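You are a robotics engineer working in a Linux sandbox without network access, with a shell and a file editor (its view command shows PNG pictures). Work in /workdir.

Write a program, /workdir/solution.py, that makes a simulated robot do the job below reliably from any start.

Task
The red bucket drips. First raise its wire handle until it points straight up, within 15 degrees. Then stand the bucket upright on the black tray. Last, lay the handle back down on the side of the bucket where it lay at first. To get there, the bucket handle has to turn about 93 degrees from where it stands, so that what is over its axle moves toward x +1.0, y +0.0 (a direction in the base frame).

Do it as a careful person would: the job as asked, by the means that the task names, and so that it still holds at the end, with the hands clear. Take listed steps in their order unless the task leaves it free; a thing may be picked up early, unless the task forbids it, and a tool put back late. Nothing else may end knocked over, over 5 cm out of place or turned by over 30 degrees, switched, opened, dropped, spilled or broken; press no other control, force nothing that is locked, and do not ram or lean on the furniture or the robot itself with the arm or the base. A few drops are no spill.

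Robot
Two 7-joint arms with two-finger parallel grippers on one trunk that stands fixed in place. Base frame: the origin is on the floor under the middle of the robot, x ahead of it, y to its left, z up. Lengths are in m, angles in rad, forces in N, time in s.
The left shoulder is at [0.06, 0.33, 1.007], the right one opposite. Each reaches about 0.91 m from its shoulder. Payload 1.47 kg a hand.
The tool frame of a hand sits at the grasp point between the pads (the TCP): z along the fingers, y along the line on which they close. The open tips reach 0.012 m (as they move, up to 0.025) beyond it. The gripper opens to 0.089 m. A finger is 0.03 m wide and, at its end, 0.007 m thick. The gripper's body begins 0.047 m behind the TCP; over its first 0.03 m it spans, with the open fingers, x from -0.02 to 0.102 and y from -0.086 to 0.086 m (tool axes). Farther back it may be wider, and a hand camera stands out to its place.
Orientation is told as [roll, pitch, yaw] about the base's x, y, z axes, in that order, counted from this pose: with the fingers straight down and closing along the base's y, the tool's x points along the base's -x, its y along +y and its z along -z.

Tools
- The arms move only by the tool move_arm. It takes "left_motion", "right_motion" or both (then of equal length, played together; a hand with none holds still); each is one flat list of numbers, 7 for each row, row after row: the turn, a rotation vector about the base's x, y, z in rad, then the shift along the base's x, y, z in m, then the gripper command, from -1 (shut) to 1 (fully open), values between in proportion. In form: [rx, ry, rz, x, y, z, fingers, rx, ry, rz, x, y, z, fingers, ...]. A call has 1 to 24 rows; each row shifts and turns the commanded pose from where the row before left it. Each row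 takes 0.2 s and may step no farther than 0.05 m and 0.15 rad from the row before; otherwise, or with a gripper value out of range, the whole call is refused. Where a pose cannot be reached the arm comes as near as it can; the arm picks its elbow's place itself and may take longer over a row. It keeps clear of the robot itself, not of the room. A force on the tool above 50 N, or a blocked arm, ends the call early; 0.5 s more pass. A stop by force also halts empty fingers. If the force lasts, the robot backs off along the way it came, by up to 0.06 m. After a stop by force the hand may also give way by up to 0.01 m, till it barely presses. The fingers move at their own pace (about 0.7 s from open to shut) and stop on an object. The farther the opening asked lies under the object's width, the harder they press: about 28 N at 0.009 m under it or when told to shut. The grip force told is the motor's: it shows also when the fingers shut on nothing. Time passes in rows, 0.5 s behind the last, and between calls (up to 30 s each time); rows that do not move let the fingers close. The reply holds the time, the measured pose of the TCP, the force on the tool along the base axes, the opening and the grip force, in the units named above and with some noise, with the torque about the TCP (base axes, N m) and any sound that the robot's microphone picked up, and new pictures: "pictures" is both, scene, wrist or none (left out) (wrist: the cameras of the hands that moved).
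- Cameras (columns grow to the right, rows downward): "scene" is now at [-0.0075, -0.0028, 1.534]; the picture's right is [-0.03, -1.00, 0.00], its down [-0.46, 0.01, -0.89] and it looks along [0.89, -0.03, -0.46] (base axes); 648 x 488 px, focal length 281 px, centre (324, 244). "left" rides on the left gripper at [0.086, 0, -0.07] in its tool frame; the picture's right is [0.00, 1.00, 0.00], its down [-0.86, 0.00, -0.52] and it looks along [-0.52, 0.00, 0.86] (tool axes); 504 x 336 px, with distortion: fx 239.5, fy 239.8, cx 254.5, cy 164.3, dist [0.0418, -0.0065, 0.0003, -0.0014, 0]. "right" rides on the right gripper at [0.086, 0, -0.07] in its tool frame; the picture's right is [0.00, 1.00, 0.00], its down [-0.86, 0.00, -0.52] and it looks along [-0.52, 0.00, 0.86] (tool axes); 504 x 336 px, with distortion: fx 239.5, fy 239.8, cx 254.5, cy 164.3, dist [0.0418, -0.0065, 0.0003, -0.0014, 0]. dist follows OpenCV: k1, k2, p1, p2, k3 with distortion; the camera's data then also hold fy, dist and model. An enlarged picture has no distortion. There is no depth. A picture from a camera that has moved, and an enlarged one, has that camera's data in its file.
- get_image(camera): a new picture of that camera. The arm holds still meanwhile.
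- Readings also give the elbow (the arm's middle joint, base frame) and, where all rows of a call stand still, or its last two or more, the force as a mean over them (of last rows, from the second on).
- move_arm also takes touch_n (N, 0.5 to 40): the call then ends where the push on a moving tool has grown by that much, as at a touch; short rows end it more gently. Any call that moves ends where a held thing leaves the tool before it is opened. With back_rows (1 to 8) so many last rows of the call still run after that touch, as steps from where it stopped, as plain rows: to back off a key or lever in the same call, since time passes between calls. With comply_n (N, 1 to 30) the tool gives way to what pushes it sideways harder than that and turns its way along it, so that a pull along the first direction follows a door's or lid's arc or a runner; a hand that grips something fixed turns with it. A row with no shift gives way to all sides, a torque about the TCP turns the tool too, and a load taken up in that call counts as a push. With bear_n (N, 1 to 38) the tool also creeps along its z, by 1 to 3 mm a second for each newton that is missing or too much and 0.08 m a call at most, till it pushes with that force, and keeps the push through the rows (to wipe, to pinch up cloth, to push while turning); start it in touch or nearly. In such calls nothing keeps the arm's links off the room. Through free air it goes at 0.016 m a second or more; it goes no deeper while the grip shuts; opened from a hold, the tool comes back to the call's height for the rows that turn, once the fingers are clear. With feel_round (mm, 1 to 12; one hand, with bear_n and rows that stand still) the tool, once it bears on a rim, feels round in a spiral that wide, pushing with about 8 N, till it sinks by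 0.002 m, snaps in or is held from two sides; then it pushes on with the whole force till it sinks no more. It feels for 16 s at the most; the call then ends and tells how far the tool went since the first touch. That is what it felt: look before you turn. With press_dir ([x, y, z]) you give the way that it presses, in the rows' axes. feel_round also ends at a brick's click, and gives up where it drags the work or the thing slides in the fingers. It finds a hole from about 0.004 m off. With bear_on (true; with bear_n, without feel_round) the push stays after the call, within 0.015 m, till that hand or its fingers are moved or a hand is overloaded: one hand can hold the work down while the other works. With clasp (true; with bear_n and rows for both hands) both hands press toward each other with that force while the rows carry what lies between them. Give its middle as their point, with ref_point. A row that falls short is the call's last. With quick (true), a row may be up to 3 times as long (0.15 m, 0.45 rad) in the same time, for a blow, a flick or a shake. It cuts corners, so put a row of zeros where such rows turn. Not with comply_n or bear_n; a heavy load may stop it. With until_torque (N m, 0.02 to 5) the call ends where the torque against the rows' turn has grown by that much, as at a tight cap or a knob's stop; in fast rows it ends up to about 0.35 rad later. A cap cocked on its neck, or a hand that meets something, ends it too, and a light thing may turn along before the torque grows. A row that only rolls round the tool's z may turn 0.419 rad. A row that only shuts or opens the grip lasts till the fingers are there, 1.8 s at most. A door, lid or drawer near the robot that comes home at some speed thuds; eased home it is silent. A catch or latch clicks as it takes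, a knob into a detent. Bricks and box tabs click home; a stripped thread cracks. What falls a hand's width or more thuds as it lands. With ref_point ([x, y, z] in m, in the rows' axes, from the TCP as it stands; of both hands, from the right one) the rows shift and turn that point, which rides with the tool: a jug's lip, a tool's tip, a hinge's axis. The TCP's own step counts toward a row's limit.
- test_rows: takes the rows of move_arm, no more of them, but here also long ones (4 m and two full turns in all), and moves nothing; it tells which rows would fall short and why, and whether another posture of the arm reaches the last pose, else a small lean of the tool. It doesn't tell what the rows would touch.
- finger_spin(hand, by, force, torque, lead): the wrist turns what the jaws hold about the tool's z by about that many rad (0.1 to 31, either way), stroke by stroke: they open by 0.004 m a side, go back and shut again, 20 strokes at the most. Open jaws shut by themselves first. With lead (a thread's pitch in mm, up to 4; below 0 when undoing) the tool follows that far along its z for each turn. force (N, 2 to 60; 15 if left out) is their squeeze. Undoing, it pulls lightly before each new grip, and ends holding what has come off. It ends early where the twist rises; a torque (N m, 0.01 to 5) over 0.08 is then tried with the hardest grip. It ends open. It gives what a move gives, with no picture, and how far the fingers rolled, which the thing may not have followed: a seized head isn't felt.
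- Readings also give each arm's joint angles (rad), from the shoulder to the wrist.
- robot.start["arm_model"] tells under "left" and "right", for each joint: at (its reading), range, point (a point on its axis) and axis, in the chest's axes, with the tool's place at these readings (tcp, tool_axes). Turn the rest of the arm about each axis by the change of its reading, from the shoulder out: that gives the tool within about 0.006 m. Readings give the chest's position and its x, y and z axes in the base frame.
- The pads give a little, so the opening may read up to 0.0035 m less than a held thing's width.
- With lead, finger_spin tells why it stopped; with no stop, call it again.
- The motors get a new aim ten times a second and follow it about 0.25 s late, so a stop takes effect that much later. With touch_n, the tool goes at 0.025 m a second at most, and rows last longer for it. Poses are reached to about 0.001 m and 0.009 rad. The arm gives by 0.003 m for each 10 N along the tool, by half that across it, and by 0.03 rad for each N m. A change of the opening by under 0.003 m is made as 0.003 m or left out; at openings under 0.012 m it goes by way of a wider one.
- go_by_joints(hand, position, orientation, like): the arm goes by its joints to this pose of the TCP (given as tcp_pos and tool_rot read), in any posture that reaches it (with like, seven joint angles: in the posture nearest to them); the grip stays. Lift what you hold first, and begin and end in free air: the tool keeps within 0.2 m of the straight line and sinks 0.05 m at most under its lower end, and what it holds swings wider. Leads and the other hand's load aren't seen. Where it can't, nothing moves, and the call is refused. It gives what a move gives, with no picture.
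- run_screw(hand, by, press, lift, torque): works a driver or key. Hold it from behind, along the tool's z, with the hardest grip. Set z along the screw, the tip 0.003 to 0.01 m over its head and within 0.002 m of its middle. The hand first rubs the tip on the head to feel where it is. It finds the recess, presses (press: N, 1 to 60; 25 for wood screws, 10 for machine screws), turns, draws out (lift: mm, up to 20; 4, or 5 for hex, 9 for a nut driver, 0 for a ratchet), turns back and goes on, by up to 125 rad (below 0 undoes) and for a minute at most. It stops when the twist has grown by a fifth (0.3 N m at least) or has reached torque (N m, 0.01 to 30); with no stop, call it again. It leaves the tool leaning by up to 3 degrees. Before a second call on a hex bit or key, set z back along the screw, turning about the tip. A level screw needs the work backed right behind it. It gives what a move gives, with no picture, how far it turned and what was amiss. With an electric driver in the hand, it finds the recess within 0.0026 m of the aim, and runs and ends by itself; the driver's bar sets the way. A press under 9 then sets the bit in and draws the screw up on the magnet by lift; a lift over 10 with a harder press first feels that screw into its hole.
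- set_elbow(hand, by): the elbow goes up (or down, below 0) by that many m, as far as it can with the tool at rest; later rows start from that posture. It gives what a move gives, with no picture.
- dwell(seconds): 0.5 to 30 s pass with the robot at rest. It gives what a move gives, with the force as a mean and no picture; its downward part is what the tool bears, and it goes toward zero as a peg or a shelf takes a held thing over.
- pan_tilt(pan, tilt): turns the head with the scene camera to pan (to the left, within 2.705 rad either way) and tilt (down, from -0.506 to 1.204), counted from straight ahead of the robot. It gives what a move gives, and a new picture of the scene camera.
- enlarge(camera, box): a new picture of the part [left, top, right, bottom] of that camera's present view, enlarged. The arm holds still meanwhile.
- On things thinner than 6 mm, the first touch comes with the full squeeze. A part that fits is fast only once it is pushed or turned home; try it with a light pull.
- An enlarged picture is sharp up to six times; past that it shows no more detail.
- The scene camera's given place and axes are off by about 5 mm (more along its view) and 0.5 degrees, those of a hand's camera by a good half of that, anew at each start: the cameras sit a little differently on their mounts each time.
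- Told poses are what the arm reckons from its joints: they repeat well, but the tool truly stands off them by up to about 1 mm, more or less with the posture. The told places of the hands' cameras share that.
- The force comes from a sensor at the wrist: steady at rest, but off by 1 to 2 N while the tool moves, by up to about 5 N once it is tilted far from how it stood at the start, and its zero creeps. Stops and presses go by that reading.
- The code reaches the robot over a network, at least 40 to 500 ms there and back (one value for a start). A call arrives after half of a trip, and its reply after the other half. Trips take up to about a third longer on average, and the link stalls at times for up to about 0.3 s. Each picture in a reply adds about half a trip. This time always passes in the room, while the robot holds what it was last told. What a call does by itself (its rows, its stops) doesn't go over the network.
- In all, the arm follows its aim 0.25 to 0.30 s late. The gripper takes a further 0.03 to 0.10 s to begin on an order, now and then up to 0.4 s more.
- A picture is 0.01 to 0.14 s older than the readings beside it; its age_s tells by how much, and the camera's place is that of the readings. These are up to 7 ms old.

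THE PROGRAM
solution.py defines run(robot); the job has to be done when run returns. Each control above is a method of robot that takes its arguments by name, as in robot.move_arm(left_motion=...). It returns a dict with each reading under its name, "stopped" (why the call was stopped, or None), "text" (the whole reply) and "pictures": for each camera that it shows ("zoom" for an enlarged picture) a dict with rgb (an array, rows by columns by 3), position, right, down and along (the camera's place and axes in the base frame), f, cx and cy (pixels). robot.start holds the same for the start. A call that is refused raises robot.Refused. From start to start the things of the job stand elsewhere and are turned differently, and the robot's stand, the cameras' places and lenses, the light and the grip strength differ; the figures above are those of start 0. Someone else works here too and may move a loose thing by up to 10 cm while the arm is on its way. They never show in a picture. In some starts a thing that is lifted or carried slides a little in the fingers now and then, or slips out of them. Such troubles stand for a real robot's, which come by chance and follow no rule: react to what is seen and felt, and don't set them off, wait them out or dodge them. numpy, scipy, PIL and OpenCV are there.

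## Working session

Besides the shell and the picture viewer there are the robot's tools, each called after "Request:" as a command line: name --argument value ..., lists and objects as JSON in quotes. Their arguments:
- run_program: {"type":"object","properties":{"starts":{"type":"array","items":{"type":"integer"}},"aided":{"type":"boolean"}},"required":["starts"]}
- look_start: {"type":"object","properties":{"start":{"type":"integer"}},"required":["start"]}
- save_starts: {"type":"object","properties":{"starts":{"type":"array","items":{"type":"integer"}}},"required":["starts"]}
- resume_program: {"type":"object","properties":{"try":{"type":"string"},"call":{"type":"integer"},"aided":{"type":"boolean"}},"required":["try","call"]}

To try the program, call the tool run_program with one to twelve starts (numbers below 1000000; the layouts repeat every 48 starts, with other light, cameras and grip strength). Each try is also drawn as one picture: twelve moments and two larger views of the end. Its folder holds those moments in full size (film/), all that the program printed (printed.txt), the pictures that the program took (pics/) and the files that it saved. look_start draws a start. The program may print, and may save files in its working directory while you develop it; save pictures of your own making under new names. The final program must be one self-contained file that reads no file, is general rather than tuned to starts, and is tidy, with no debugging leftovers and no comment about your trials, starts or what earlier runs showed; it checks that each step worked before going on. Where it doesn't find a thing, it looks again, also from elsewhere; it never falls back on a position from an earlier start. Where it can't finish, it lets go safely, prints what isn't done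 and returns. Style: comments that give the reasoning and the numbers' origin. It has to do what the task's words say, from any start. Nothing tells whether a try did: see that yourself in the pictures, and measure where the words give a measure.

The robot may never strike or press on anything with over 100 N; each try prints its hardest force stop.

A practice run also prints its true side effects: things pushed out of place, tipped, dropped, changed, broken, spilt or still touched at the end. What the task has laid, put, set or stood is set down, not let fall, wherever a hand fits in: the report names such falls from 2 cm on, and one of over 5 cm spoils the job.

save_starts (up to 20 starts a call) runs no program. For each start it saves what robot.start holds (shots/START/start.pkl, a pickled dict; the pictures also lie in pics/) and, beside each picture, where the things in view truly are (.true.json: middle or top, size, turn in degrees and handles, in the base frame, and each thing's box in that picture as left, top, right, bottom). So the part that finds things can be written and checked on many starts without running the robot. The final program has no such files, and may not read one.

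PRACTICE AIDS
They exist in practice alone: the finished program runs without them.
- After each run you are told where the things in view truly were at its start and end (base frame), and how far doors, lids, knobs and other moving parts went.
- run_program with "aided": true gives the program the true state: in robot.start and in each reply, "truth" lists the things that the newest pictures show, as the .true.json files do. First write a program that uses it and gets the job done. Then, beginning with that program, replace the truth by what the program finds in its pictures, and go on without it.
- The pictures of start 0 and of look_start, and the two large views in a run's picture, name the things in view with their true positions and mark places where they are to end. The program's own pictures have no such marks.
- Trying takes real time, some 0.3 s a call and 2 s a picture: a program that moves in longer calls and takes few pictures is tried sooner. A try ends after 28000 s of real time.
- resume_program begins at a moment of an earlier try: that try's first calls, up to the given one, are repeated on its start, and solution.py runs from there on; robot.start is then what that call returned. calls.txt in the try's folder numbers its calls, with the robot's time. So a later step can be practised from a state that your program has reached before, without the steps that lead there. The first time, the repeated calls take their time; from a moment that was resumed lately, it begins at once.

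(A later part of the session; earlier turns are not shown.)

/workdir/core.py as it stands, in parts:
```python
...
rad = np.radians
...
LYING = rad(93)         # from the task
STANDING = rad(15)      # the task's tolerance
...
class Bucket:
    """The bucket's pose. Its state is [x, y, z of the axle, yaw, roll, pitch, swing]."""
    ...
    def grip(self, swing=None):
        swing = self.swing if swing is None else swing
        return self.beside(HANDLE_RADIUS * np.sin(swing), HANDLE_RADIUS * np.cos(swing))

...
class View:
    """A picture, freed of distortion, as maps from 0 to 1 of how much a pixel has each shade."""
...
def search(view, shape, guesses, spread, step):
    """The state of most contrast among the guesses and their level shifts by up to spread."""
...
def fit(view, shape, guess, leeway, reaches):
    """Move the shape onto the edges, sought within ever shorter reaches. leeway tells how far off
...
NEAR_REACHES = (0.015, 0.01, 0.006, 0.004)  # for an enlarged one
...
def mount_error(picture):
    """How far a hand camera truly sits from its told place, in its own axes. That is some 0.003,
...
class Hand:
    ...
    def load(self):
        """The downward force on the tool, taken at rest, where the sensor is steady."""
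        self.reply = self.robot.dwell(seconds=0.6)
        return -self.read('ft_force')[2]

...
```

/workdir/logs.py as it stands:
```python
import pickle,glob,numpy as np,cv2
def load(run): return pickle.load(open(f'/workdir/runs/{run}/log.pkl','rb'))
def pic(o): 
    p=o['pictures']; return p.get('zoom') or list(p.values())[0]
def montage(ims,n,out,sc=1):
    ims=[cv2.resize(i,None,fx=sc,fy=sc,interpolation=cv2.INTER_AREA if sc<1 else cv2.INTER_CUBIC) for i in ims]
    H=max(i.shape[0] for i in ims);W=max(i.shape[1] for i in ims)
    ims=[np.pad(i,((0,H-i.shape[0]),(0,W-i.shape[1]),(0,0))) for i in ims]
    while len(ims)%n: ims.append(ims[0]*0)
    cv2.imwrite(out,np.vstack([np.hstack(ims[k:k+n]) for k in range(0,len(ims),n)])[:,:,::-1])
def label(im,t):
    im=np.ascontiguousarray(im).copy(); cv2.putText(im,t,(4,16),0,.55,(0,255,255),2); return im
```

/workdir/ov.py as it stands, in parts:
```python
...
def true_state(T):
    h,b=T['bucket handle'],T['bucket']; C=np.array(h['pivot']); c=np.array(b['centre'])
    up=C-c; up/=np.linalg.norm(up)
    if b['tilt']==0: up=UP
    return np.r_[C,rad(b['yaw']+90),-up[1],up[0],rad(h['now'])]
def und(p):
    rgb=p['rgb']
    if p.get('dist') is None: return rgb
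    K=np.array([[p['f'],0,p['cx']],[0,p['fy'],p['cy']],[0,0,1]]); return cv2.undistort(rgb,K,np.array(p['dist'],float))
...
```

View /workdir/v/m1.png

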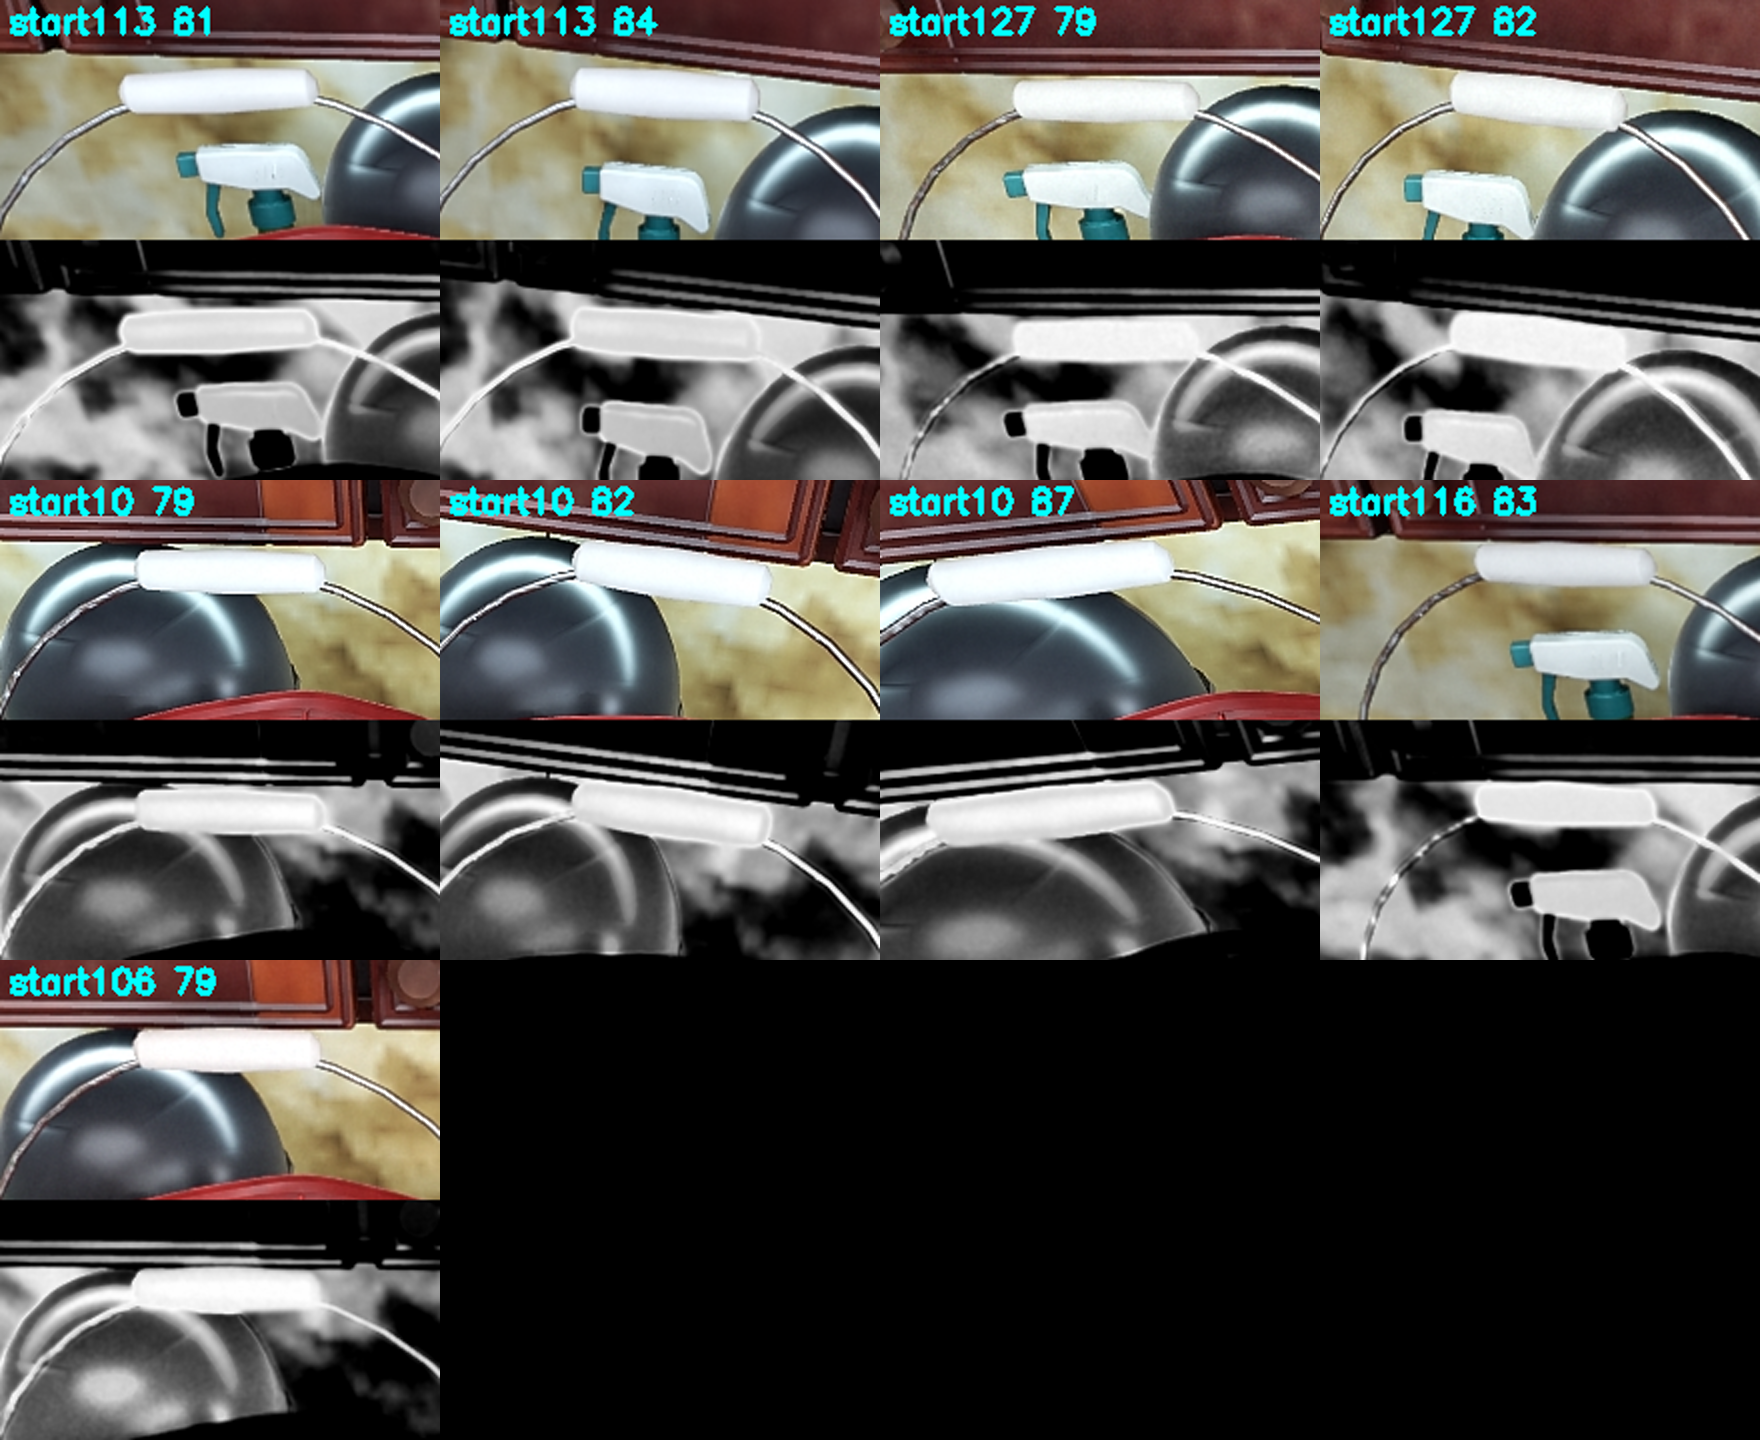

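```bash
cd /workdir && cat > cal2.py <<'E'
from ov import *
import glob,sys
from multiprocessing import Pool
np.set_printoptions(precision=2,suppress=True,linewidth=200)
D=[];H=[]
for r in sorted(glob.glob('runs/01[6-9]_*'))+sorted(glob.glob('runs/02*')):
    Lg=load(r[5:])
    if not Lg[-1][3]: continue
    off={n:mount_error(Lg[0][2]['pictures'][n]) for n in('left','right')}
    for k,(name,w,o,T) in enumerate(Lg[:66 if r.endswith('016_start36') else 130]):
        if name=='get_image' and w.endswith('look'):
            (n,p),=o['pictures'].items(); t=true_state(T)
            D.append((w[:-5]+('' if t[6]<.3 else '66' if t[6]<1.4 else '93'),View(p,off[n]),t,und(p)))
        if name=='enlarge' and w=='survey/find_bucket/find_body':
            p=pic(o); t=true_state(T); v=View(p)
            b,_=fit(v,body_shape,np.r_[t[:3],0,0,0,0],[0.03, 0.03, 0.015, 0.01, 0.03, 0.03, 0.01],NEAR_REACHES)
            H.append(('head'+('93' if t[6]>1 else 'tray' if k>60 else ''),v,t,p['rgb'],Bucket(b)))
c=lambda x:np.clip(x,0,1)
def W(kind,rgb):
    col=cv2.GaussianBlur(rgb.astype(np.float32),(0,0),.7); r,g,b=col.transpose(2,0,1); most,least=col.max(2),col.min(2)
    if kind=='A': return c(least/120)*c(1-2.5*(most-least)/(most+10))
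    if kind=='A250': return c(least/250)*c(1-2.5*(most-least)/(most+10))
    if kind=='b': return c(b/255)
    k,s=kind
    return c(b/k)*c(1-s*(np.maximum(r,g)-b)/(most+10))
def ev(kind):
    E={}; rng=np.random.default_rng(0)
    for w,v,t,rgb in D:
        v.shades['white']=W(kind,rgb)
        g=t+rng.normal(size=7)*[.003,.003,.002,.03,.005,.005,.02 if t[6]<1.4 else 0]
        st,m=fit(v,bucket_shape,g,[0.01,0.01,0.006,0.05,0.015,0.015,0.01 if t[6]>1.4 else .05],(0.025,*NEAR_REACHES,0.003))
        a,b=Bucket(st),Bucket(t)
        E.setdefault(w,[]).append(np.r_[m[0],np.degrees(a.yaw-b.yaw),np.degrees(a.swing-a.plumb-b.swing+b.plumb),(a.grip()-b.grip())*1000])
    for w,v,t,rgb,body in H:
        v.shades['white']=W(kind,rgb)
        class C(Camera):
            def find_body(s): return body,v
        guesses = [np.r_[body.axle, rad(yaw), body.state[4:6], swing] for yaw in range(-48, 49, 4) for swing in (LYING, -LYING, *rad([-8, -4, 0, 4, 8]))]
        st = search(v, grip_shape, guesses, 0, 0.006)
        st, m = fit(v, bucket_shape, st, [0.01, 0.01, 0.01, 0.1, 0.03, 0.03, 0.1 if abs(st[6]) < STANDING else 0.01], NEAR_REACHES[1:])
        a,b=Bucket(st),Bucket(t)
        E.setdefault(w,[]).append(np.r_[m[0],np.degrees(a.yaw-b.yaw),np.degrees(a.swing-a.plumb-b.swing+b.plumb),0,0,0])
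    return kind,E
if __name__=='__main__':
    for par,E in Pool().imap(ev,['A','A250','b',(120,2.5),(200,2.5),(255,2.5),(255,1.2),(200,4)]):
        print(par)
        for w,e in sorted(E.items()): e=np.array(e); print(f'   {w:26s} {len(e):2d} match {e[:,0].min():.2f} {e[:,0].mean():.2f}',np.sqrt(np.mean(e[:,1:]**2,0)),abs(e[:,1:3]).max(0))
E
time OMP_NUM_THREADS=1 python3 cal2.py
```

```text
A
   carry                      23 match 0.59 0.72 [1.47 1.05 2.22 2.79 1.46] [3.57 2.54]
   carry/straighten            6 match 0.77 0.84 [1.8  0.35 1.13 1.97 1.43] [3.22 0.56]
   head                        9 match 0.96 0.97 [1.05 0.54 0.   0.   0.  ] [2.52 0.95]
   head93                     17 match 0.97 0.98 [0.34 0.29 0.   0.   0.  ] [0.69 0.53]
   headtray                   12 match 0.49 0.82 [2.95 1.16 0.   0.   0.  ] [5.57 2.37]
   lay_handle                  8 match 0.65 0.84 [0.63 0.91 1.81 1.55 1.4 ] [0.98 1.44]
   lay_handle66                8 match 0.97 0.99 [0.24 0.37 0.84 0.7  0.92] [0.42 0.74]
   raise_handle/straighten     6 match 0.87 0.93 [0.57 0.37 1.89 1.93 1.41] [1.   0.88]
   raise_handle66              9 match 0.89 0.94 [0.27 0.31 1.47 1.42 1.2 ] [0.65 0.6 ]
   raise_handle93             18 match 0.97 0.99 [0.59 0.4  1.29 1.17 0.46] [1.68 0.78]
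A250
   carry                      23 match 0.55 0.73 [1.39 1.2  2.4  1.89 1.6 ] [3.46 3.11]
   carry/straighten            6 match 0.70 0.79 [1.63 1.16 3.64 1.15 1.61] [3.18 2.24]
   head                        9 match 0.93 0.97 [2.88 0.53 0.   0.   0.  ] [4.41 1.14]
   head93                     17 match 0.97 0.99 [0.34 0.28 0.   0.   0.  ] [0.69 0.51]
   headtray                   12 match 0.66 0.89 [2.51 1.38 0.   0.   0.  ] [4.59 2.51]
   lay_handle                  8 match 0.83 0.91 [0.4  0.45 1.45 0.75 0.93] [0.83 0.79]
   lay_handle66                8 match 0.92 0.96 [0.19 0.35 1.22 1.   0.9 ] [0.31 0.68]
   raise_handle/straighten     6 match 0.68 0.86 [0.84 0.44 2.22 2.32 1.56] [1.3  1.05]
   raise_handle66              9 match 0.84 0.89 [0.27 0.31 1.92 1.77 1.44] [0.62 0.62]
   raise_handle93             18 match 0.99 0.99 [0.53 0.31 2.58 1.66 0.46] [1.55 0.65]
b
   carry                      23 match 0.64 0.77 [1.34 1.1  1.98 2.12 1.58] [3.22 2.99]
   carry/straighten            6 match 0.75 0.86 [1.56 1.11 3.07 1.83 1.52] [3.12 1.84]
   head                        9 match 0.77 0.89 [3.62 0.91 0.   0.   0.  ] [7.72 1.69]
   head93                     17 match 0.97 0.99 [0.36 0.29 0.   0.   0.  ] [0.75 0.55]
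   headtray                   12 match 0.55 0.83 [3.29 1.77 0.   0.   0.  ] [6.64 3.07]
   lay_handle                  8 match 0.51 0.74 [0.55 0.55 1.29 0.7  0.98] [1.11 0.83]
   lay_handle66                8 match 0.73 0.81 [0.21 0.36 0.71 0.63 0.98] [0.34 0.72]
   raise_handle/straighten     6 match 0.43 0.57 [1.   0.49 1.51 2.03 1.01] [1.47 1.15]
   raise_handle66              9 match 0.75 0.79 [0.31 0.34 1.36 1.13 1.04] [0.68 0.66]
   raise_handle93             18 match 0.92 0.98 [0.59 0.35 0.95 0.91 0.49] [1.71 0.75]
(120, 2.5)
   carry                      23 match 0.51 0.75 [1.45 0.94 2.01 2.68 1.46] [3.58 2.54]
   carry/straighten            6 match 0.79 0.89 [1.79 0.64 1.73 2.44 1.45] [3.17 1.51]
   head                        9 match 0.96 0.97 [1.02 0.57 0.   0.   0.  ] [2.52 0.99]
   head93                     17 match 0.97 0.98 [0.34 0.29 0.   0.   0.  ] [0.7  0.54]
   headtray                   12 match 0.39 0.79 [2.92 1.31 0.   0.   0.  ] [5.31 2.78]
   lay_handle                  8 match 0.60 0.76 [0.57 0.78 1.37 1.6  1.38] [0.89 1.11]
   lay_handle66                8 match 0.96 0.98 [0.16 0.36 0.76 0.72 0.92] [0.24 0.71]
   raise_handle/straighten     6 match 0.92 0.94 [0.58 0.38 1.96 1.99 1.43] [1.04 0.88]
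   raise_handle66              9 match 0.93 0.97 [0.27 0.31 1.53 1.45 1.22] [0.65 0.6 ]
   raise_handle93             18 match 0.97 0.99 [0.6  0.4  1.28 1.16 0.46] [1.68 0.78]
(200, 2.5)
   carry                      23 match 0.65 0.78 [1.44 1.19 2.38 2.5  1.63] [3.5  2.95]
   carry/straighten            6 match 0.85 0.90 [1.92 1.04 3.22 2.72 1.61] [3.44 1.93]
   head                        9 match 0.97 0.98 [1.9 0.6 0.  0.  0. ] [4.24 1.35]
   head93                     17 match 0.97 0.99 [0.33 0.28 0.   0.   0.  ] [0.65 0.51]
   headtray                   12 match 0.59 0.88 [2.48 1.28 0.   0.   0.  ] [4.49 2.26]
   lay_handle                  8 match 0.84 0.90 [0.48 0.46 1.39 0.78 0.85] [0.86 0.84]
   lay_handle66                8 match 0.93 0.97 [0.17 0.33 1.08 0.93 0.91] [0.3  0.66]
   raise_handle/straighten     6 match 0.88 0.93 [0.62 0.39 2.31 2.3  1.63] [0.98 0.91]
   raise_handle66              9 match 0.87 0.95 [0.28 0.31 1.91 1.79 1.44] [0.59 0.63]
   raise_handle93             18 match 0.97 0.99 [0.52 0.32 2.41 1.62 0.46] [1.53 0.66]
(255, 2.5)
   carry                      23 match 0.68 0.80 [1.34 1.15 2.14 2.16 1.62] [3.27 3.07]
   carry/straighten            6 match 0.82 0.89 [1.53 1.14 3.42 1.54 1.59] [2.84 2.18]
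   head                        9 match 0.97 0.98 [2.41 0.37 0.   0.   0.  ] [4.42 0.66]
   head93                     17 match 0.97 0.99 [0.34 0.28 0.   0.   0.  ] [0.69 0.51]
   headtray                   12 match 0.76 0.91 [2.72 1.48 0.   0.   0.  ] [4.74 2.74]
   lay_handle                  8 match 0.82 0.89 [0.42 0.45 1.58 0.79 0.93] [0.85 0.79]
   lay_handle66                8 match 0.88 0.94 [0.17 0.32 1.12 0.99 0.92] [0.32 0.63]
   raise_handle/straighten     6 match 0.64 0.87 [0.83 0.44 2.29 2.29 1.59] [1.23 1.03]
   raise_handle66              9 match 0.84 0.91 [0.27 0.31 1.98 1.82 1.47] [0.63 0.62]
   raise_handle93             18 match 0.99 0.99 [0.53 0.31 2.61 1.66 0.46] [1.54 0.66]
(255, 1.2)
   carry                      23 match 0.67 0.79 [1.33 1.11 1.96 2.21 1.6 ] [3.23 3.01]
   carry/straighten            6 match 0.78 0.87 [1.48 1.14 3.29 1.67 1.56] [2.78 2.03]
   head                        9 match 0.95 0.98 [2.25 0.67 0.   0.   0.  ] [3.98 1.71]
   head93                     17 match 0.97 0.99 [0.35 0.29 0.   0.   0.  ] [0.72 0.53]
   headtray                   12 match 0.61 0.89 [3.02 1.59 0.   0.   0.  ] [4.95 2.87]
   lay_handle                  8 match 0.78 0.87 [0.48 0.48 1.42 0.73 0.95] [1.01 0.83]
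   lay_handle66                8 match 0.85 0.89 [0.18 0.33 0.91 0.75 0.93] [0.35 0.62]
   raise_handle/straighten     6 match 0.55 0.78 [0.88 0.47 1.93 2.21 1.3 ] [1.22 1.11]
   raise_handle66              9 match 0.80 0.87 [0.27 0.32 1.71 1.44 1.28] [0.58 0.63]
   raise_handle93             18 match 0.99 0.99 [0.55 0.33 1.65 1.2  0.49] [1.65 0.73]
(200, 4)
   carry                      23 match 0.65 0.80 [1.44 1.21 2.55 2.22 1.67] [3.49 3.08]
   carry/straighten            6 match 0.86 0.90 [1.93 1.26 3.9  2.4  1.68] [3.51 2.18]
   head                        9 match 0.97 0.98 [1.96 0.35 0.   0.   0.  ] [4.39 0.64]
   head93                     17 match 0.97 0.99 [0.32 0.28 0.   0.   0.  ] [0.61 0.49]
   headtray                   12 match 0.58 0.88 [5.09 1.81 0.   0.   0.  ] [11.36  3.63]
   lay_handle                  8 match 0.85 0.91 [0.45 0.43 1.72 0.88 0.83] [0.83 0.8 ]
   lay_handle66                8 match 0.96 0.98 [0.25 0.33 1.41 1.28 0.96] [0.43 0.65]
   raise_handle/straighten     6 match 0.72 0.91 [0.78 0.41 3.12 2.74 2.23] [1.33 0.97]
   raise_handle66              9 match 0.89 0.95 [0.22 0.28 2.36 2.35 1.77] [0.42 0.59]
   raise_handle93             18 match 0.97 1.00 [0.53 0.29 3.96 2.43 0.43] [1.25 0.55]
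real	0m19.897s
user	0m34.666s
sys	0m0.859s
```

```bash
cd /workdir && wc -l core.py wrap.py && cat core.py | sed -n 1,420p
```

```text
  731 core.py
   47 wrap.py
  778 total
"""Raise the red bucket's handle, stand the bucket on the black tray, lay the handle down again.

Seeing: things are found by laying their known outlines over the pictures and moving them till
they sit on the colour edges. The head camera gives the overview, the hand cameras the last
millimetres.

Moving: a wall cupboard hangs just behind the raised handle, so the hands come in level, with one
finger above the handle's grip and one below. To swing the handle, the grip rests loosely on the
lower finger: the bucket is light, and a pinch would drag it along with every small error.

Each step starts and ends with both hands parked and a fresh look, which checks the last step and
picks the next. So a thing that was moved, or that slipped, is simply taken up where it now is.

Units are m, rad and N, in the base frame unless said otherwise.
"""
import cv2
import numpy as np
from scipy.spatial.transform import Rotation

rad = np.radians
UP = np.array([0.0, 0.0, 1.0])

# Sizes of the things, measured. Where they stand is always taken from the pictures.
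COUNTER_Z = 0.948
TRAY_HEIGHT = 0.014
AXLE_HEIGHT = 0.245     # the handle's axle over the bucket's foot
HANDLE_RADIUS = 0.145   # from that axle to the middle of the white grip
GRIP_RADIUS = 0.0102
DOME_RADIUS = 0.1043    # the lid of the bin at the back of the counter ...
DOME_Z = 1.181          # ... and the height of its middle

# The handle's swing counts from straight up toward the robot, the side where it lies at first.
LYING = rad(93)         # from the task
STANDING = rad(15)      # the task's tolerance
UPRIGHT = rad(1.5)      # the hinge's friction holds about 6 degrees; err to the side within reach
OVER_RIM = rad(66)      # here the grip is 0.04 over the rim: room for the finger under it

FULL_OPENING = 0.0888
WIDE = 0.05             # 0.015 a side to come and go round the grip
SLACK = 0.03            # 0.005 a side: the grip can slide on the pads but not get away
TIP_REACH = 0.024       # of the nearly shut fingertips beyond the TCP
CRADLE = rad(25)        # fingers tilted down so far can push the grip over the top of its arc

LIFT = TRAY_HEIGHT + 0.009  # just clear of the tray's rim, so that a slip is hardly a fall
WEIGHT = 4.3                # of the bucket

# A parked hand is higher than the raised handle, short of the counter and out of the head's view.
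PARK_X, PARK_Z = 0.39, 1.38


class Setback(Exception):
    """A step cannot go on as planned; the hand withdraws and the robot looks afresh."""


def spin(x=0.0, y=0.0, z=0.0):
    """The rotation matrix of a rotation vector."""
    return cv2.Rodrigues(np.array([x, y, z], float))[0]


# ---------------------------------------------------------------------------------------------
# Shapes. A shape maps a state to convex parts, nearest first: (points, shade, spacing), where
# spacing is the distance between the marks at which the part's outline is tested.

def turned(profile, sides=48):
    """Points on a body of revolution about z, from its profile of (radius, z)."""
    angle = np.linspace(0, 2 * np.pi, sides, endpoint=False)
    return np.vstack([np.column_stack([r * np.cos(angle), r * np.sin(angle), np.full(sides, z)])
                      for r, z in profile])


# The bucket, from the middle of its axle: x toward the spout, y along the axle.
LIP = np.vstack([turned([(0.1407, 0.010), (0.1365, 0.0205)]), [0.15, -0.01, 0.021], [0.15, 0.01, 0.021]])
WALL = turned([(0.1323, 0.010), (0.105, -0.243)])
GRIP = turned([(r, end * y) for r, y in ((GRIP_RADIUS, 0), (0.009, 0.041), (0.0043, 0.045))
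               for end in (-1, 1)], 24)[:, [0, 2, 1]] + HANDLE_RADIUS * UP
# The tray, from the middle of its underside: 0.2 by 0.27, the corners rounded by 0.03.
TRAY = np.vstack([turned([(0.03, TRAY_HEIGHT), (0.027, 0)], 24) + [x, y, 0]
                  for x in (-0.07, 0.07) for y in (-0.105, 0.105)])
DOME = DOME_RADIUS * turned([(np.cos(a), np.sin(a)) for a in np.linspace(0, 1.5, 9)], 32)
# The ends of the fully open fingers, in the tool frame.
FINGERS = [np.array([[x, side * y, z] for x in (-0.0145, 0.0145) for y in (0.0444, 0.0519)
                     for z in (-0.034, 0.011)]) for side in (-1, 1)]


class Bucket:
    """The bucket's pose. Its state is [x, y, z of the axle, yaw, roll, pitch, swing]."""

    def __init__(self, state):
        self.state = np.array(state, float)
        self.axle, (self.yaw, roll, pitch, self.swing) = self.state[:3], self.state[3:]
        self.axes = spin(roll, pitch) @ spin(z=self.yaw)
        self.tilt = np.hypot(roll, pitch)
        self.foot = self.beside(0, -AXLE_HEIGHT)
        # The swing at which the handle is vertical; not zero if the bucket leans.
        self.plumb = np.arctan2(-self.axes[2, 0], self.axes[2, 2])

    def beside(self, out, up):
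        """The point so far out on the robot's side of the axle, and so far up."""
        return self.axle + self.axes @ [-out, 0, up]

    def grip(self, swing=None):
        swing = self.swing if swing is None else swing
        return self.beside(HANDLE_RADIUS * np.sin(swing), HANDLE_RADIUS * np.cos(swing))

    def swung(self, swing):
        return Bucket(np.r_[self.state[:6], swing])

    def shifted(self, by):
        return Bucket(np.r_[self.axle + by, self.state[3:]])


def grip_shape(state):
    bucket = Bucket(state)
    return [(bucket.axle + GRIP @ (bucket.axes @ spin(y=-bucket.swing)).T, 'white', 0.003)]


def body_shape(state):
    bucket = Bucket(state)
    return [(bucket.axle + part @ bucket.axes.T, 'red', 0.01) for part in (LIP, WALL)]


def bucket_shape(state):
    return grip_shape(state) + body_shape(state)


def tray_shape(state):
    """The state is [x, y, z, yaw]; at yaw 0 a long side faces the robot."""
    return [(state[:3] + TRAY @ spin(z=state[3]).T, 'black', 0.007)]


def dome_shape(state):
    return [(state + DOME, 'black', 0.01)]


# ---------------------------------------------------------------------------------------------
# Seeing

class View:
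    """A picture, freed of distortion, as maps from 0 to 1 of how much a pixel has each shade."""

    def __init__(self, picture, offset=(0, 0, 0)):
        self.axes = np.array([picture[name] for name in ('right', 'down', 'along')])
        self.position = picture['position'] + np.array(offset) @ self.axes
        self.focal = np.array([picture['f'], picture.get('fy', picture['f'])])
        self.centre = np.array([picture['cx'], picture['cy']])
        rgb = np.asarray(picture['rgb'])
        self.size = rgb.shape[1::-1]
        if picture.get('dist') is not None:
            lens = np.diag([*self.focal, 1.0])
            lens[:2, 2] = self.centre
            maps = cv2.initUndistortRectifyMap(lens, np.array(picture['dist'], float), None, lens,
                                               self.size, cv2.CV_32FC1)
            rgb = cv2.remap(rgb, *maps, cv2.INTER_LINEAR, borderMode=cv2.BORDER_REPLICATE)
        colour = cv2.GaussianBlur(rgb.astype(np.float32), (0, 0), 0.7)
        r, g, b = colour.transpose(2, 0, 1)
        most, least = colour.max(2), colour.min(2)
        # Ramps, not thresholds: only where a map drops counts, so the light may differ.
        shades = {
            'red': [1.5 * (r - np.maximum(g, b)) / (r + 10)],
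            'white': [least / 120, 1 - 2.5 * (most - least) / (most + 10)],  # bright and grey
            'black': [1.3 - r / 130, 1 + 3 * (b - r) / (b + r + 10)],  # dark and not brown
            'finger': [1.5 - most / 60],
        }
        self.shades = {name: np.clip(ramps, 0, 1).prod(0) for name, ramps in shades.items()}

    def depth(self, points):
        return (points - self.position) @ self.axes[2]

    def scale(self, points):
        """Pixels to the metre at these points."""
        return self.focal[0] / np.maximum(self.depth(points), 0.01)

    def project(self, points):
        local = (points - self.position) @ self.axes.T
        return self.centre + self.focal * local[..., :2] / np.maximum(local[..., 2:], 0.01)

    def shade(self, name, pixels):
        """The map's values at a 2D array of pixels; NaN where hidden or out of the picture."""
        pixels = pixels.astype(np.float32)
        return cv2.remap(self.shades[name], pixels[..., 0], pixels[..., 1], cv2.INTER_LINEAR,
                         borderValue=np.nan)

    def hide(self, parts):
        """Blank out what stands in front, so that its edges aren't taken for another thing's."""
        mask = np.zeros(self.size[::-1], np.uint8)
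        for points, _, _ in parts:
            cv2.fillConvexPoly(mask, cv2.convexHull(self.project(points).round().astype(np.int32)), 1)
        for shade in self.shades.values():
            shade[mask > 0] = np.nan


class Outline:
    """Evenly spaced marks round a convex part as the view sees it, with their outward normals."""

    def __init__(self, view, points, spacing):
        pixels = view.project(points)
        corners = cv2.convexHull(pixels.astype(np.float32), returnPoints=False)[:, 0]
        following = np.roll(corners, -1)
        sides = pixels[following] - pixels[corners]
        self.corners = pixels[corners]
        self.outward = sides[:, ::-1] * [1, -1] / np.linalg.norm(sides, axis=1)[:, None]
        run = np.r_[0, np.linalg.norm(points[following] - points[corners], axis=1).cumsum()]
        at = np.interp(np.arange(0, run[-1] - 1e-6, spacing), run, np.arange(len(run)))
        side = at.astype(int)
        self.ends = np.column_stack([corners[side], following[side]])
        self.share, self.normals = (at - side)[:, None], self.outward[side]

    def marks(self, points):
        """The marks on the part, whose points may have moved a little since."""
        return points[self.ends[:, 0]] * (1 - self.share) + points[self.ends[:, 1]] * self.share

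    def keep(self, which):
        self.ends, self.share, self.normals = self.ends[which], self.share[which], self.normals[which]

    def covers(self, pixels):
        """Which pixels lie inside, or within the two pixels that an edge is blurred by."""
        return (pixels @ self.outward.T - (self.corners * self.outward).sum(1)).max(1) < 2


def outlines(view, parts):
    """The parts' outlines, less the marks behind a nearer part or against one of like shade."""
    lines = [Outline(view, points, spacing) for points, _, spacing in parts]
    for k, (points, shade, _) in enumerate(parts):
        for j, other in enumerate(lines):
            if j < k or (j > k and parts[j][1] == shade):
                lines[k].keep(~other.covers(view.project(lines[k].marks(points))))
    return lines


def contrast(view, shape, state, step, shifts=np.zeros((1, 3))):
    """For each shift of the shape, how much more of its shade lies a step inside its outline than
    outside. It is a mean over the marks in view, so a half hidden thing can win; 30 marks of no
    contrast are counted in, so that a mere sliver can't."""
    parts, drops = shape(state), [np.zeros((len(shifts), 30))]
    for line, (points, shade, _) in zip(outlines(view, parts), parts):
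        marks = line.marks(points)
        if len(marks):
            pixels = view.project(marks + shifts[:, None])
            across = step * view.scale(marks)[:, None] * line.normals
            drops.append(view.shade(shade, pixels - across) - view.shade(shade, pixels + across))
    return np.nanmean(np.hstack(drops), axis=1)


def search(view, shape, guesses, spread, step):
    """The state of most contrast among the guesses and their level shifts by up to spread."""
    ticks = np.arange(-spread, spread + step / 2, step)
    shifts = np.array([(x, y, 0) for x in ticks for y in ticks])
    scores = np.array([contrast(view, shape, guess, step, shifts) for guess in guesses])
    guess, shift = np.unravel_index(scores.argmax(), scores.shape)
    return np.r_[guesses[guess][:3] + shifts[shift], guesses[guess][3:]]


def edges(view, marks, normals, shade, reach):
    """Look along each mark's normal for the place where the shade drops most, the nearer the
    better. Gives its offset in pixels, the drop, the pixels searched and if the mark is in view."""
    if not len(marks):
        return np.zeros((4, 0))
    steps = np.linspace(-1, 1, 41)
    span = np.maximum(reach * view.scale(marks), 5)
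    offsets = span[:, None] * steps
    profile = view.shade(shade, view.project(marks)[:, None] + offsets[..., None] * normals[:, None])
    kernel = np.array([[1, 2, 3, 3, 2, 1, 0, -1, -2, -3, -3, -2, -1]], np.float32) / 12
    drop = cv2.filter2D(profile, -1, kernel, borderType=cv2.BORDER_REPLICATE)
    in_view, drop = np.isfinite(drop[:, len(steps) // 2]), np.nan_to_num(drop)
    best = np.arange(len(marks)), np.argmax(drop * (1 - 0.5 * steps ** 2), axis=1)
    return np.array([offsets[best], drop[best], span, in_view])


def fit(view, shape, guess, leeway, reaches):
    """Move the shape onto the edges, sought within ever shorter reaches. leeway tells how far off
    each number of the guess may be, so what the picture doesn't show stays as guessed.
    Gives the state and, for each part, the share of its marks in view that lie on an edge."""
    state, leeway = np.array(guess, float), np.array(leeway)
    for reach in reaches:
        parts = shape(state)
        lines = outlines(view, parts)
        seen = [edges(view, line.marks(points), line.normals, shade, reach)
                for line, (points, shade, _) in zip(lines, parts)]
        offset, drop, span, _ = np.hstack(seen)

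        def along_normals(trial):
            return np.hstack([(view.project(line.marks(part[0])) * line.normals).sum(1)
                              for line, part in zip(lines, shape(trial))])

        now = along_normals(state)
        slopes = np.column_stack([along_normals(state + 1e-3 * step) - now for step in np.diag(leeway)]) / 1e-3
        change = np.zeros(len(state))
        # Least squares in which faint edges, and more and more those that disagree, count little.
        for tolerance in (0.6, 0.4, 0.25, 0.25):
            miss = (offset - slopes @ change) / (tolerance * span)
            weight = (np.clip(drop / 0.3, 0, 1) / (1 + miss ** 2) / (0.5 * span)) ** 2
            change = np.linalg.solve(slopes.T @ (slopes * weight[:, None]) + np.eye(len(state)),
                                     slopes.T @ (weight * offset) + (guess - state) / leeway)
        state += change * leeway
    # A few marks alone prove nothing, so count at least 15.
    return state, [np.sum((abs(offset) < 0.4 * span) & (drop > 0.12) & (in_view > 0)) / max(in_view.sum(), 15)
                   for offset, drop, span, in_view in seen]


# Squares of 0.2 that cover the counter as far as the arms reach.
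PATCHES = [(x, y) for x in (0.52, 0.72) for y in (-0.4, -0.2, 0, 0.2, 0.4, 0.6)]
FAR_REACHES = (0.03, 0.02, 0.015)           # for a whole picture, some 0.003 to the pixel
NEAR_REACHES = (0.015, 0.01, 0.006, 0.004)  # for an enlarged one


class Camera:
    def __init__(self, robot, name, offset=(0, 0, 0)):
        self.robot, self.name, self.offset = robot, name, offset

    def view(self):
        return View(self.robot.get_image(camera=self.name)['pictures'][self.name], self.offset)

    def close_up(self, view, point):
        """An enlarged view of 0.27 round the point: the bucket fits in with its handle raised."""
        half = 0.27 * view.scale(point) * np.array([4 / 3, 1])
        box = np.clip(view.project(point) + [-half, half], 0, view.size).astype(int)
        if np.any(box[1] - box[0] < 40):
            raise Setback(f'the place is outside the picture of the {self.name} camera')
        return View(self.robot.enlarge(camera=self.name, box=box.ravel().tolist())['pictures']['zoom'], self.offset)

    def find_body(self):
        """The bucket without regard to its handle, and the enlarged view of it."""
        view = self.view()
        height = COUNTER_Z + AXLE_HEIGHT + LIFT / 2  # midway between standing and carried
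        leeway = [0.03, 0.03, 0.015, 0.01, 0.03, 0.03, 0.01]
        state = search(view, body_shape, [np.r_[patch, height, 0, 0, 0, 0] for patch in PATCHES], 0.1, 0.01)
        state, _ = fit(view, body_shape, state, leeway, FAR_REACHES)
        view = self.close_up(view, state[:3] - 0.04 * UP)
        state, (_, wall) = fit(view, body_shape, state, leeway, NEAR_REACHES)
        if wall < 0.6:
            raise Setback('no upright red bucket is in sight')
        return Bucket(state), view

    def find_bucket(self):
        """The bucket with its handle, which can only stay lying on either side or nearly upright.
        The body is round, so the yaw comes from the grip as well."""
        body, view = self.find_body()
        guesses = [np.r_[body.axle, rad(yaw), body.state[4:6], swing] for yaw in range(-48, 49, 4)
                   for swing in (LYING, -LYING, *rad([-8, -4, 0, 4, 8]))]
        state = search(view, grip_shape, guesses, 0, 0.006)
        leeway = [0.01, 0.01, 0.01, 0.1, 0.03, 0.03, 0.1 if abs(state[6]) < STANDING else 0.01]
        state, (grip, _, _) = fit(view, bucket_shape, state, leeway, NEAR_REACHES[1:])
        if grip < 0.65:
            raise Setback("the handle's white grip is not in sight")
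        return Bucket(state)

    def find_tray(self, bucket, last_seen, counter_z=COUNTER_Z):
        """The tray's state. Where the bucket covers it, a corner or two may be all that shows
        among other dark things, so several likely places are fitted before one is chosen."""
        view = self.view()
        view.hide(body_shape(bucket.state))
        leeway = [0.03, 0.03, 0.001, 0.2]
        guesses = [search(view, tray_shape, [np.r_[patch, counter_z, rad(yaw)] for yaw in range(-75, 91, 15)],
                          0.1, 0.01) for patch in PATCHES]
        if last_seen is not None:
            guesses.append(np.r_[last_seen[:2], counter_z, last_seen[3]])
        state = max((fit(view, tray_shape, guess, leeway, FAR_REACHES)[0] for guess in guesses),
                    key=lambda state: contrast(view, tray_shape, state, 0.006)[0])
        view = self.close_up(view, state[:3])
        view.hide(body_shape(bucket.state))
        state, (match,) = fit(view, tray_shape, state, leeway, NEAR_REACHES[:3])
        if match < 0.7:
            raise Setback('the black tray is not in sight')
        return state

    def find_dome(self, bucket, tray):
        """The middle of the bin's lid, or None if none shows behind the tray."""
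        view = self.view()
        view.hide(body_shape(bucket.state))
        guesses = [np.r_[tray[:2] + [x, y], DOME_Z] for x in (0.2, 0.4) for y in (-0.2, 0, 0.2)]
        state = search(view, dome_shape, guesses, 0.1, 0.01)
        view = self.close_up(view, state)
        view.hide(body_shape(bucket.state))
        state, (match,) = fit(view, dome_shape, state, [0.03, 0.03, 0.008], (0.02, *NEAR_REACHES[:2]))
        return state if match > 0.5 else None


def mount_error(picture):
    """How far a hand camera truly sits from its told place, in its own axes. That is some 0.003,
    too much to get a fingertip between grip and rim; the open fingers in its picture show it."""
    view = View(picture)
    # The camera's axes and place in the tool frame, from the robot's description.
    tool_axes = view.axes.T @ [[0, 1, 0], [-0.856, 0, -0.517], [-0.517, 0, 0.856]]
    tcp = view.position - tool_axes @ [0.0863, 0, -0.0702]

    def fingers(offset):
        return [(tcp + finger @ tool_axes.T - offset @ view.axes, 'finger', 0.001) for finger in FINGERS]

    offset, match = fit(view, fingers, np.zeros(3), [0.003, 0.003, 0.004], (0.012, 0.008, 0.005, 0.003, 0.002, 0.002))
    return offset if min(match) > 0.3 else np.zeros(3)


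# ---------------------------------------------------------------------------------------------
# Moving. A pose is (place of the TCP, matrix of the tool's axes).

DOWNWARD = np.diag([-1.0, 1.0, -1.0])  # the tool's axes at roll, pitch and yaw zero


class Hand:
    def __init__(self, robot, name):
        self.robot, self.name = robot, name
        self.side = 1 if name == 'left' else -1
        self.camera = Camera(robot, name, mount_error(robot.start['pictures'][name]))
        # Fingers ahead and one over the other, the camera on the side toward the robot's middle.
        self.level = np.array([[0, 0, 1], [-self.side, 0, 0], [0, -self.side, 0]])
        self.reply, self.opening = robot.start, FULL_OPENING
        self.aim = self.pose()  # rows count from the commanded pose, so keep track of it

    def read(self, what):
        return np.array(self.reply[f'{self.name}_{what}'])

    def pose(self):
        return self.read('tcp_pos'), Rotation.from_euler('xyz', self.read('tool_rot')).as_matrix() @ DOWNWARD

    def holding(self):
        return abs(self.read('opening') - 2 * GRIP_RADIUS) < 0.006

    def load(self):
        """The downward force on the tool, taken at rest, where the sensor is steady."""
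        self.reply = self.robot.dwell(seconds=0.6)
```

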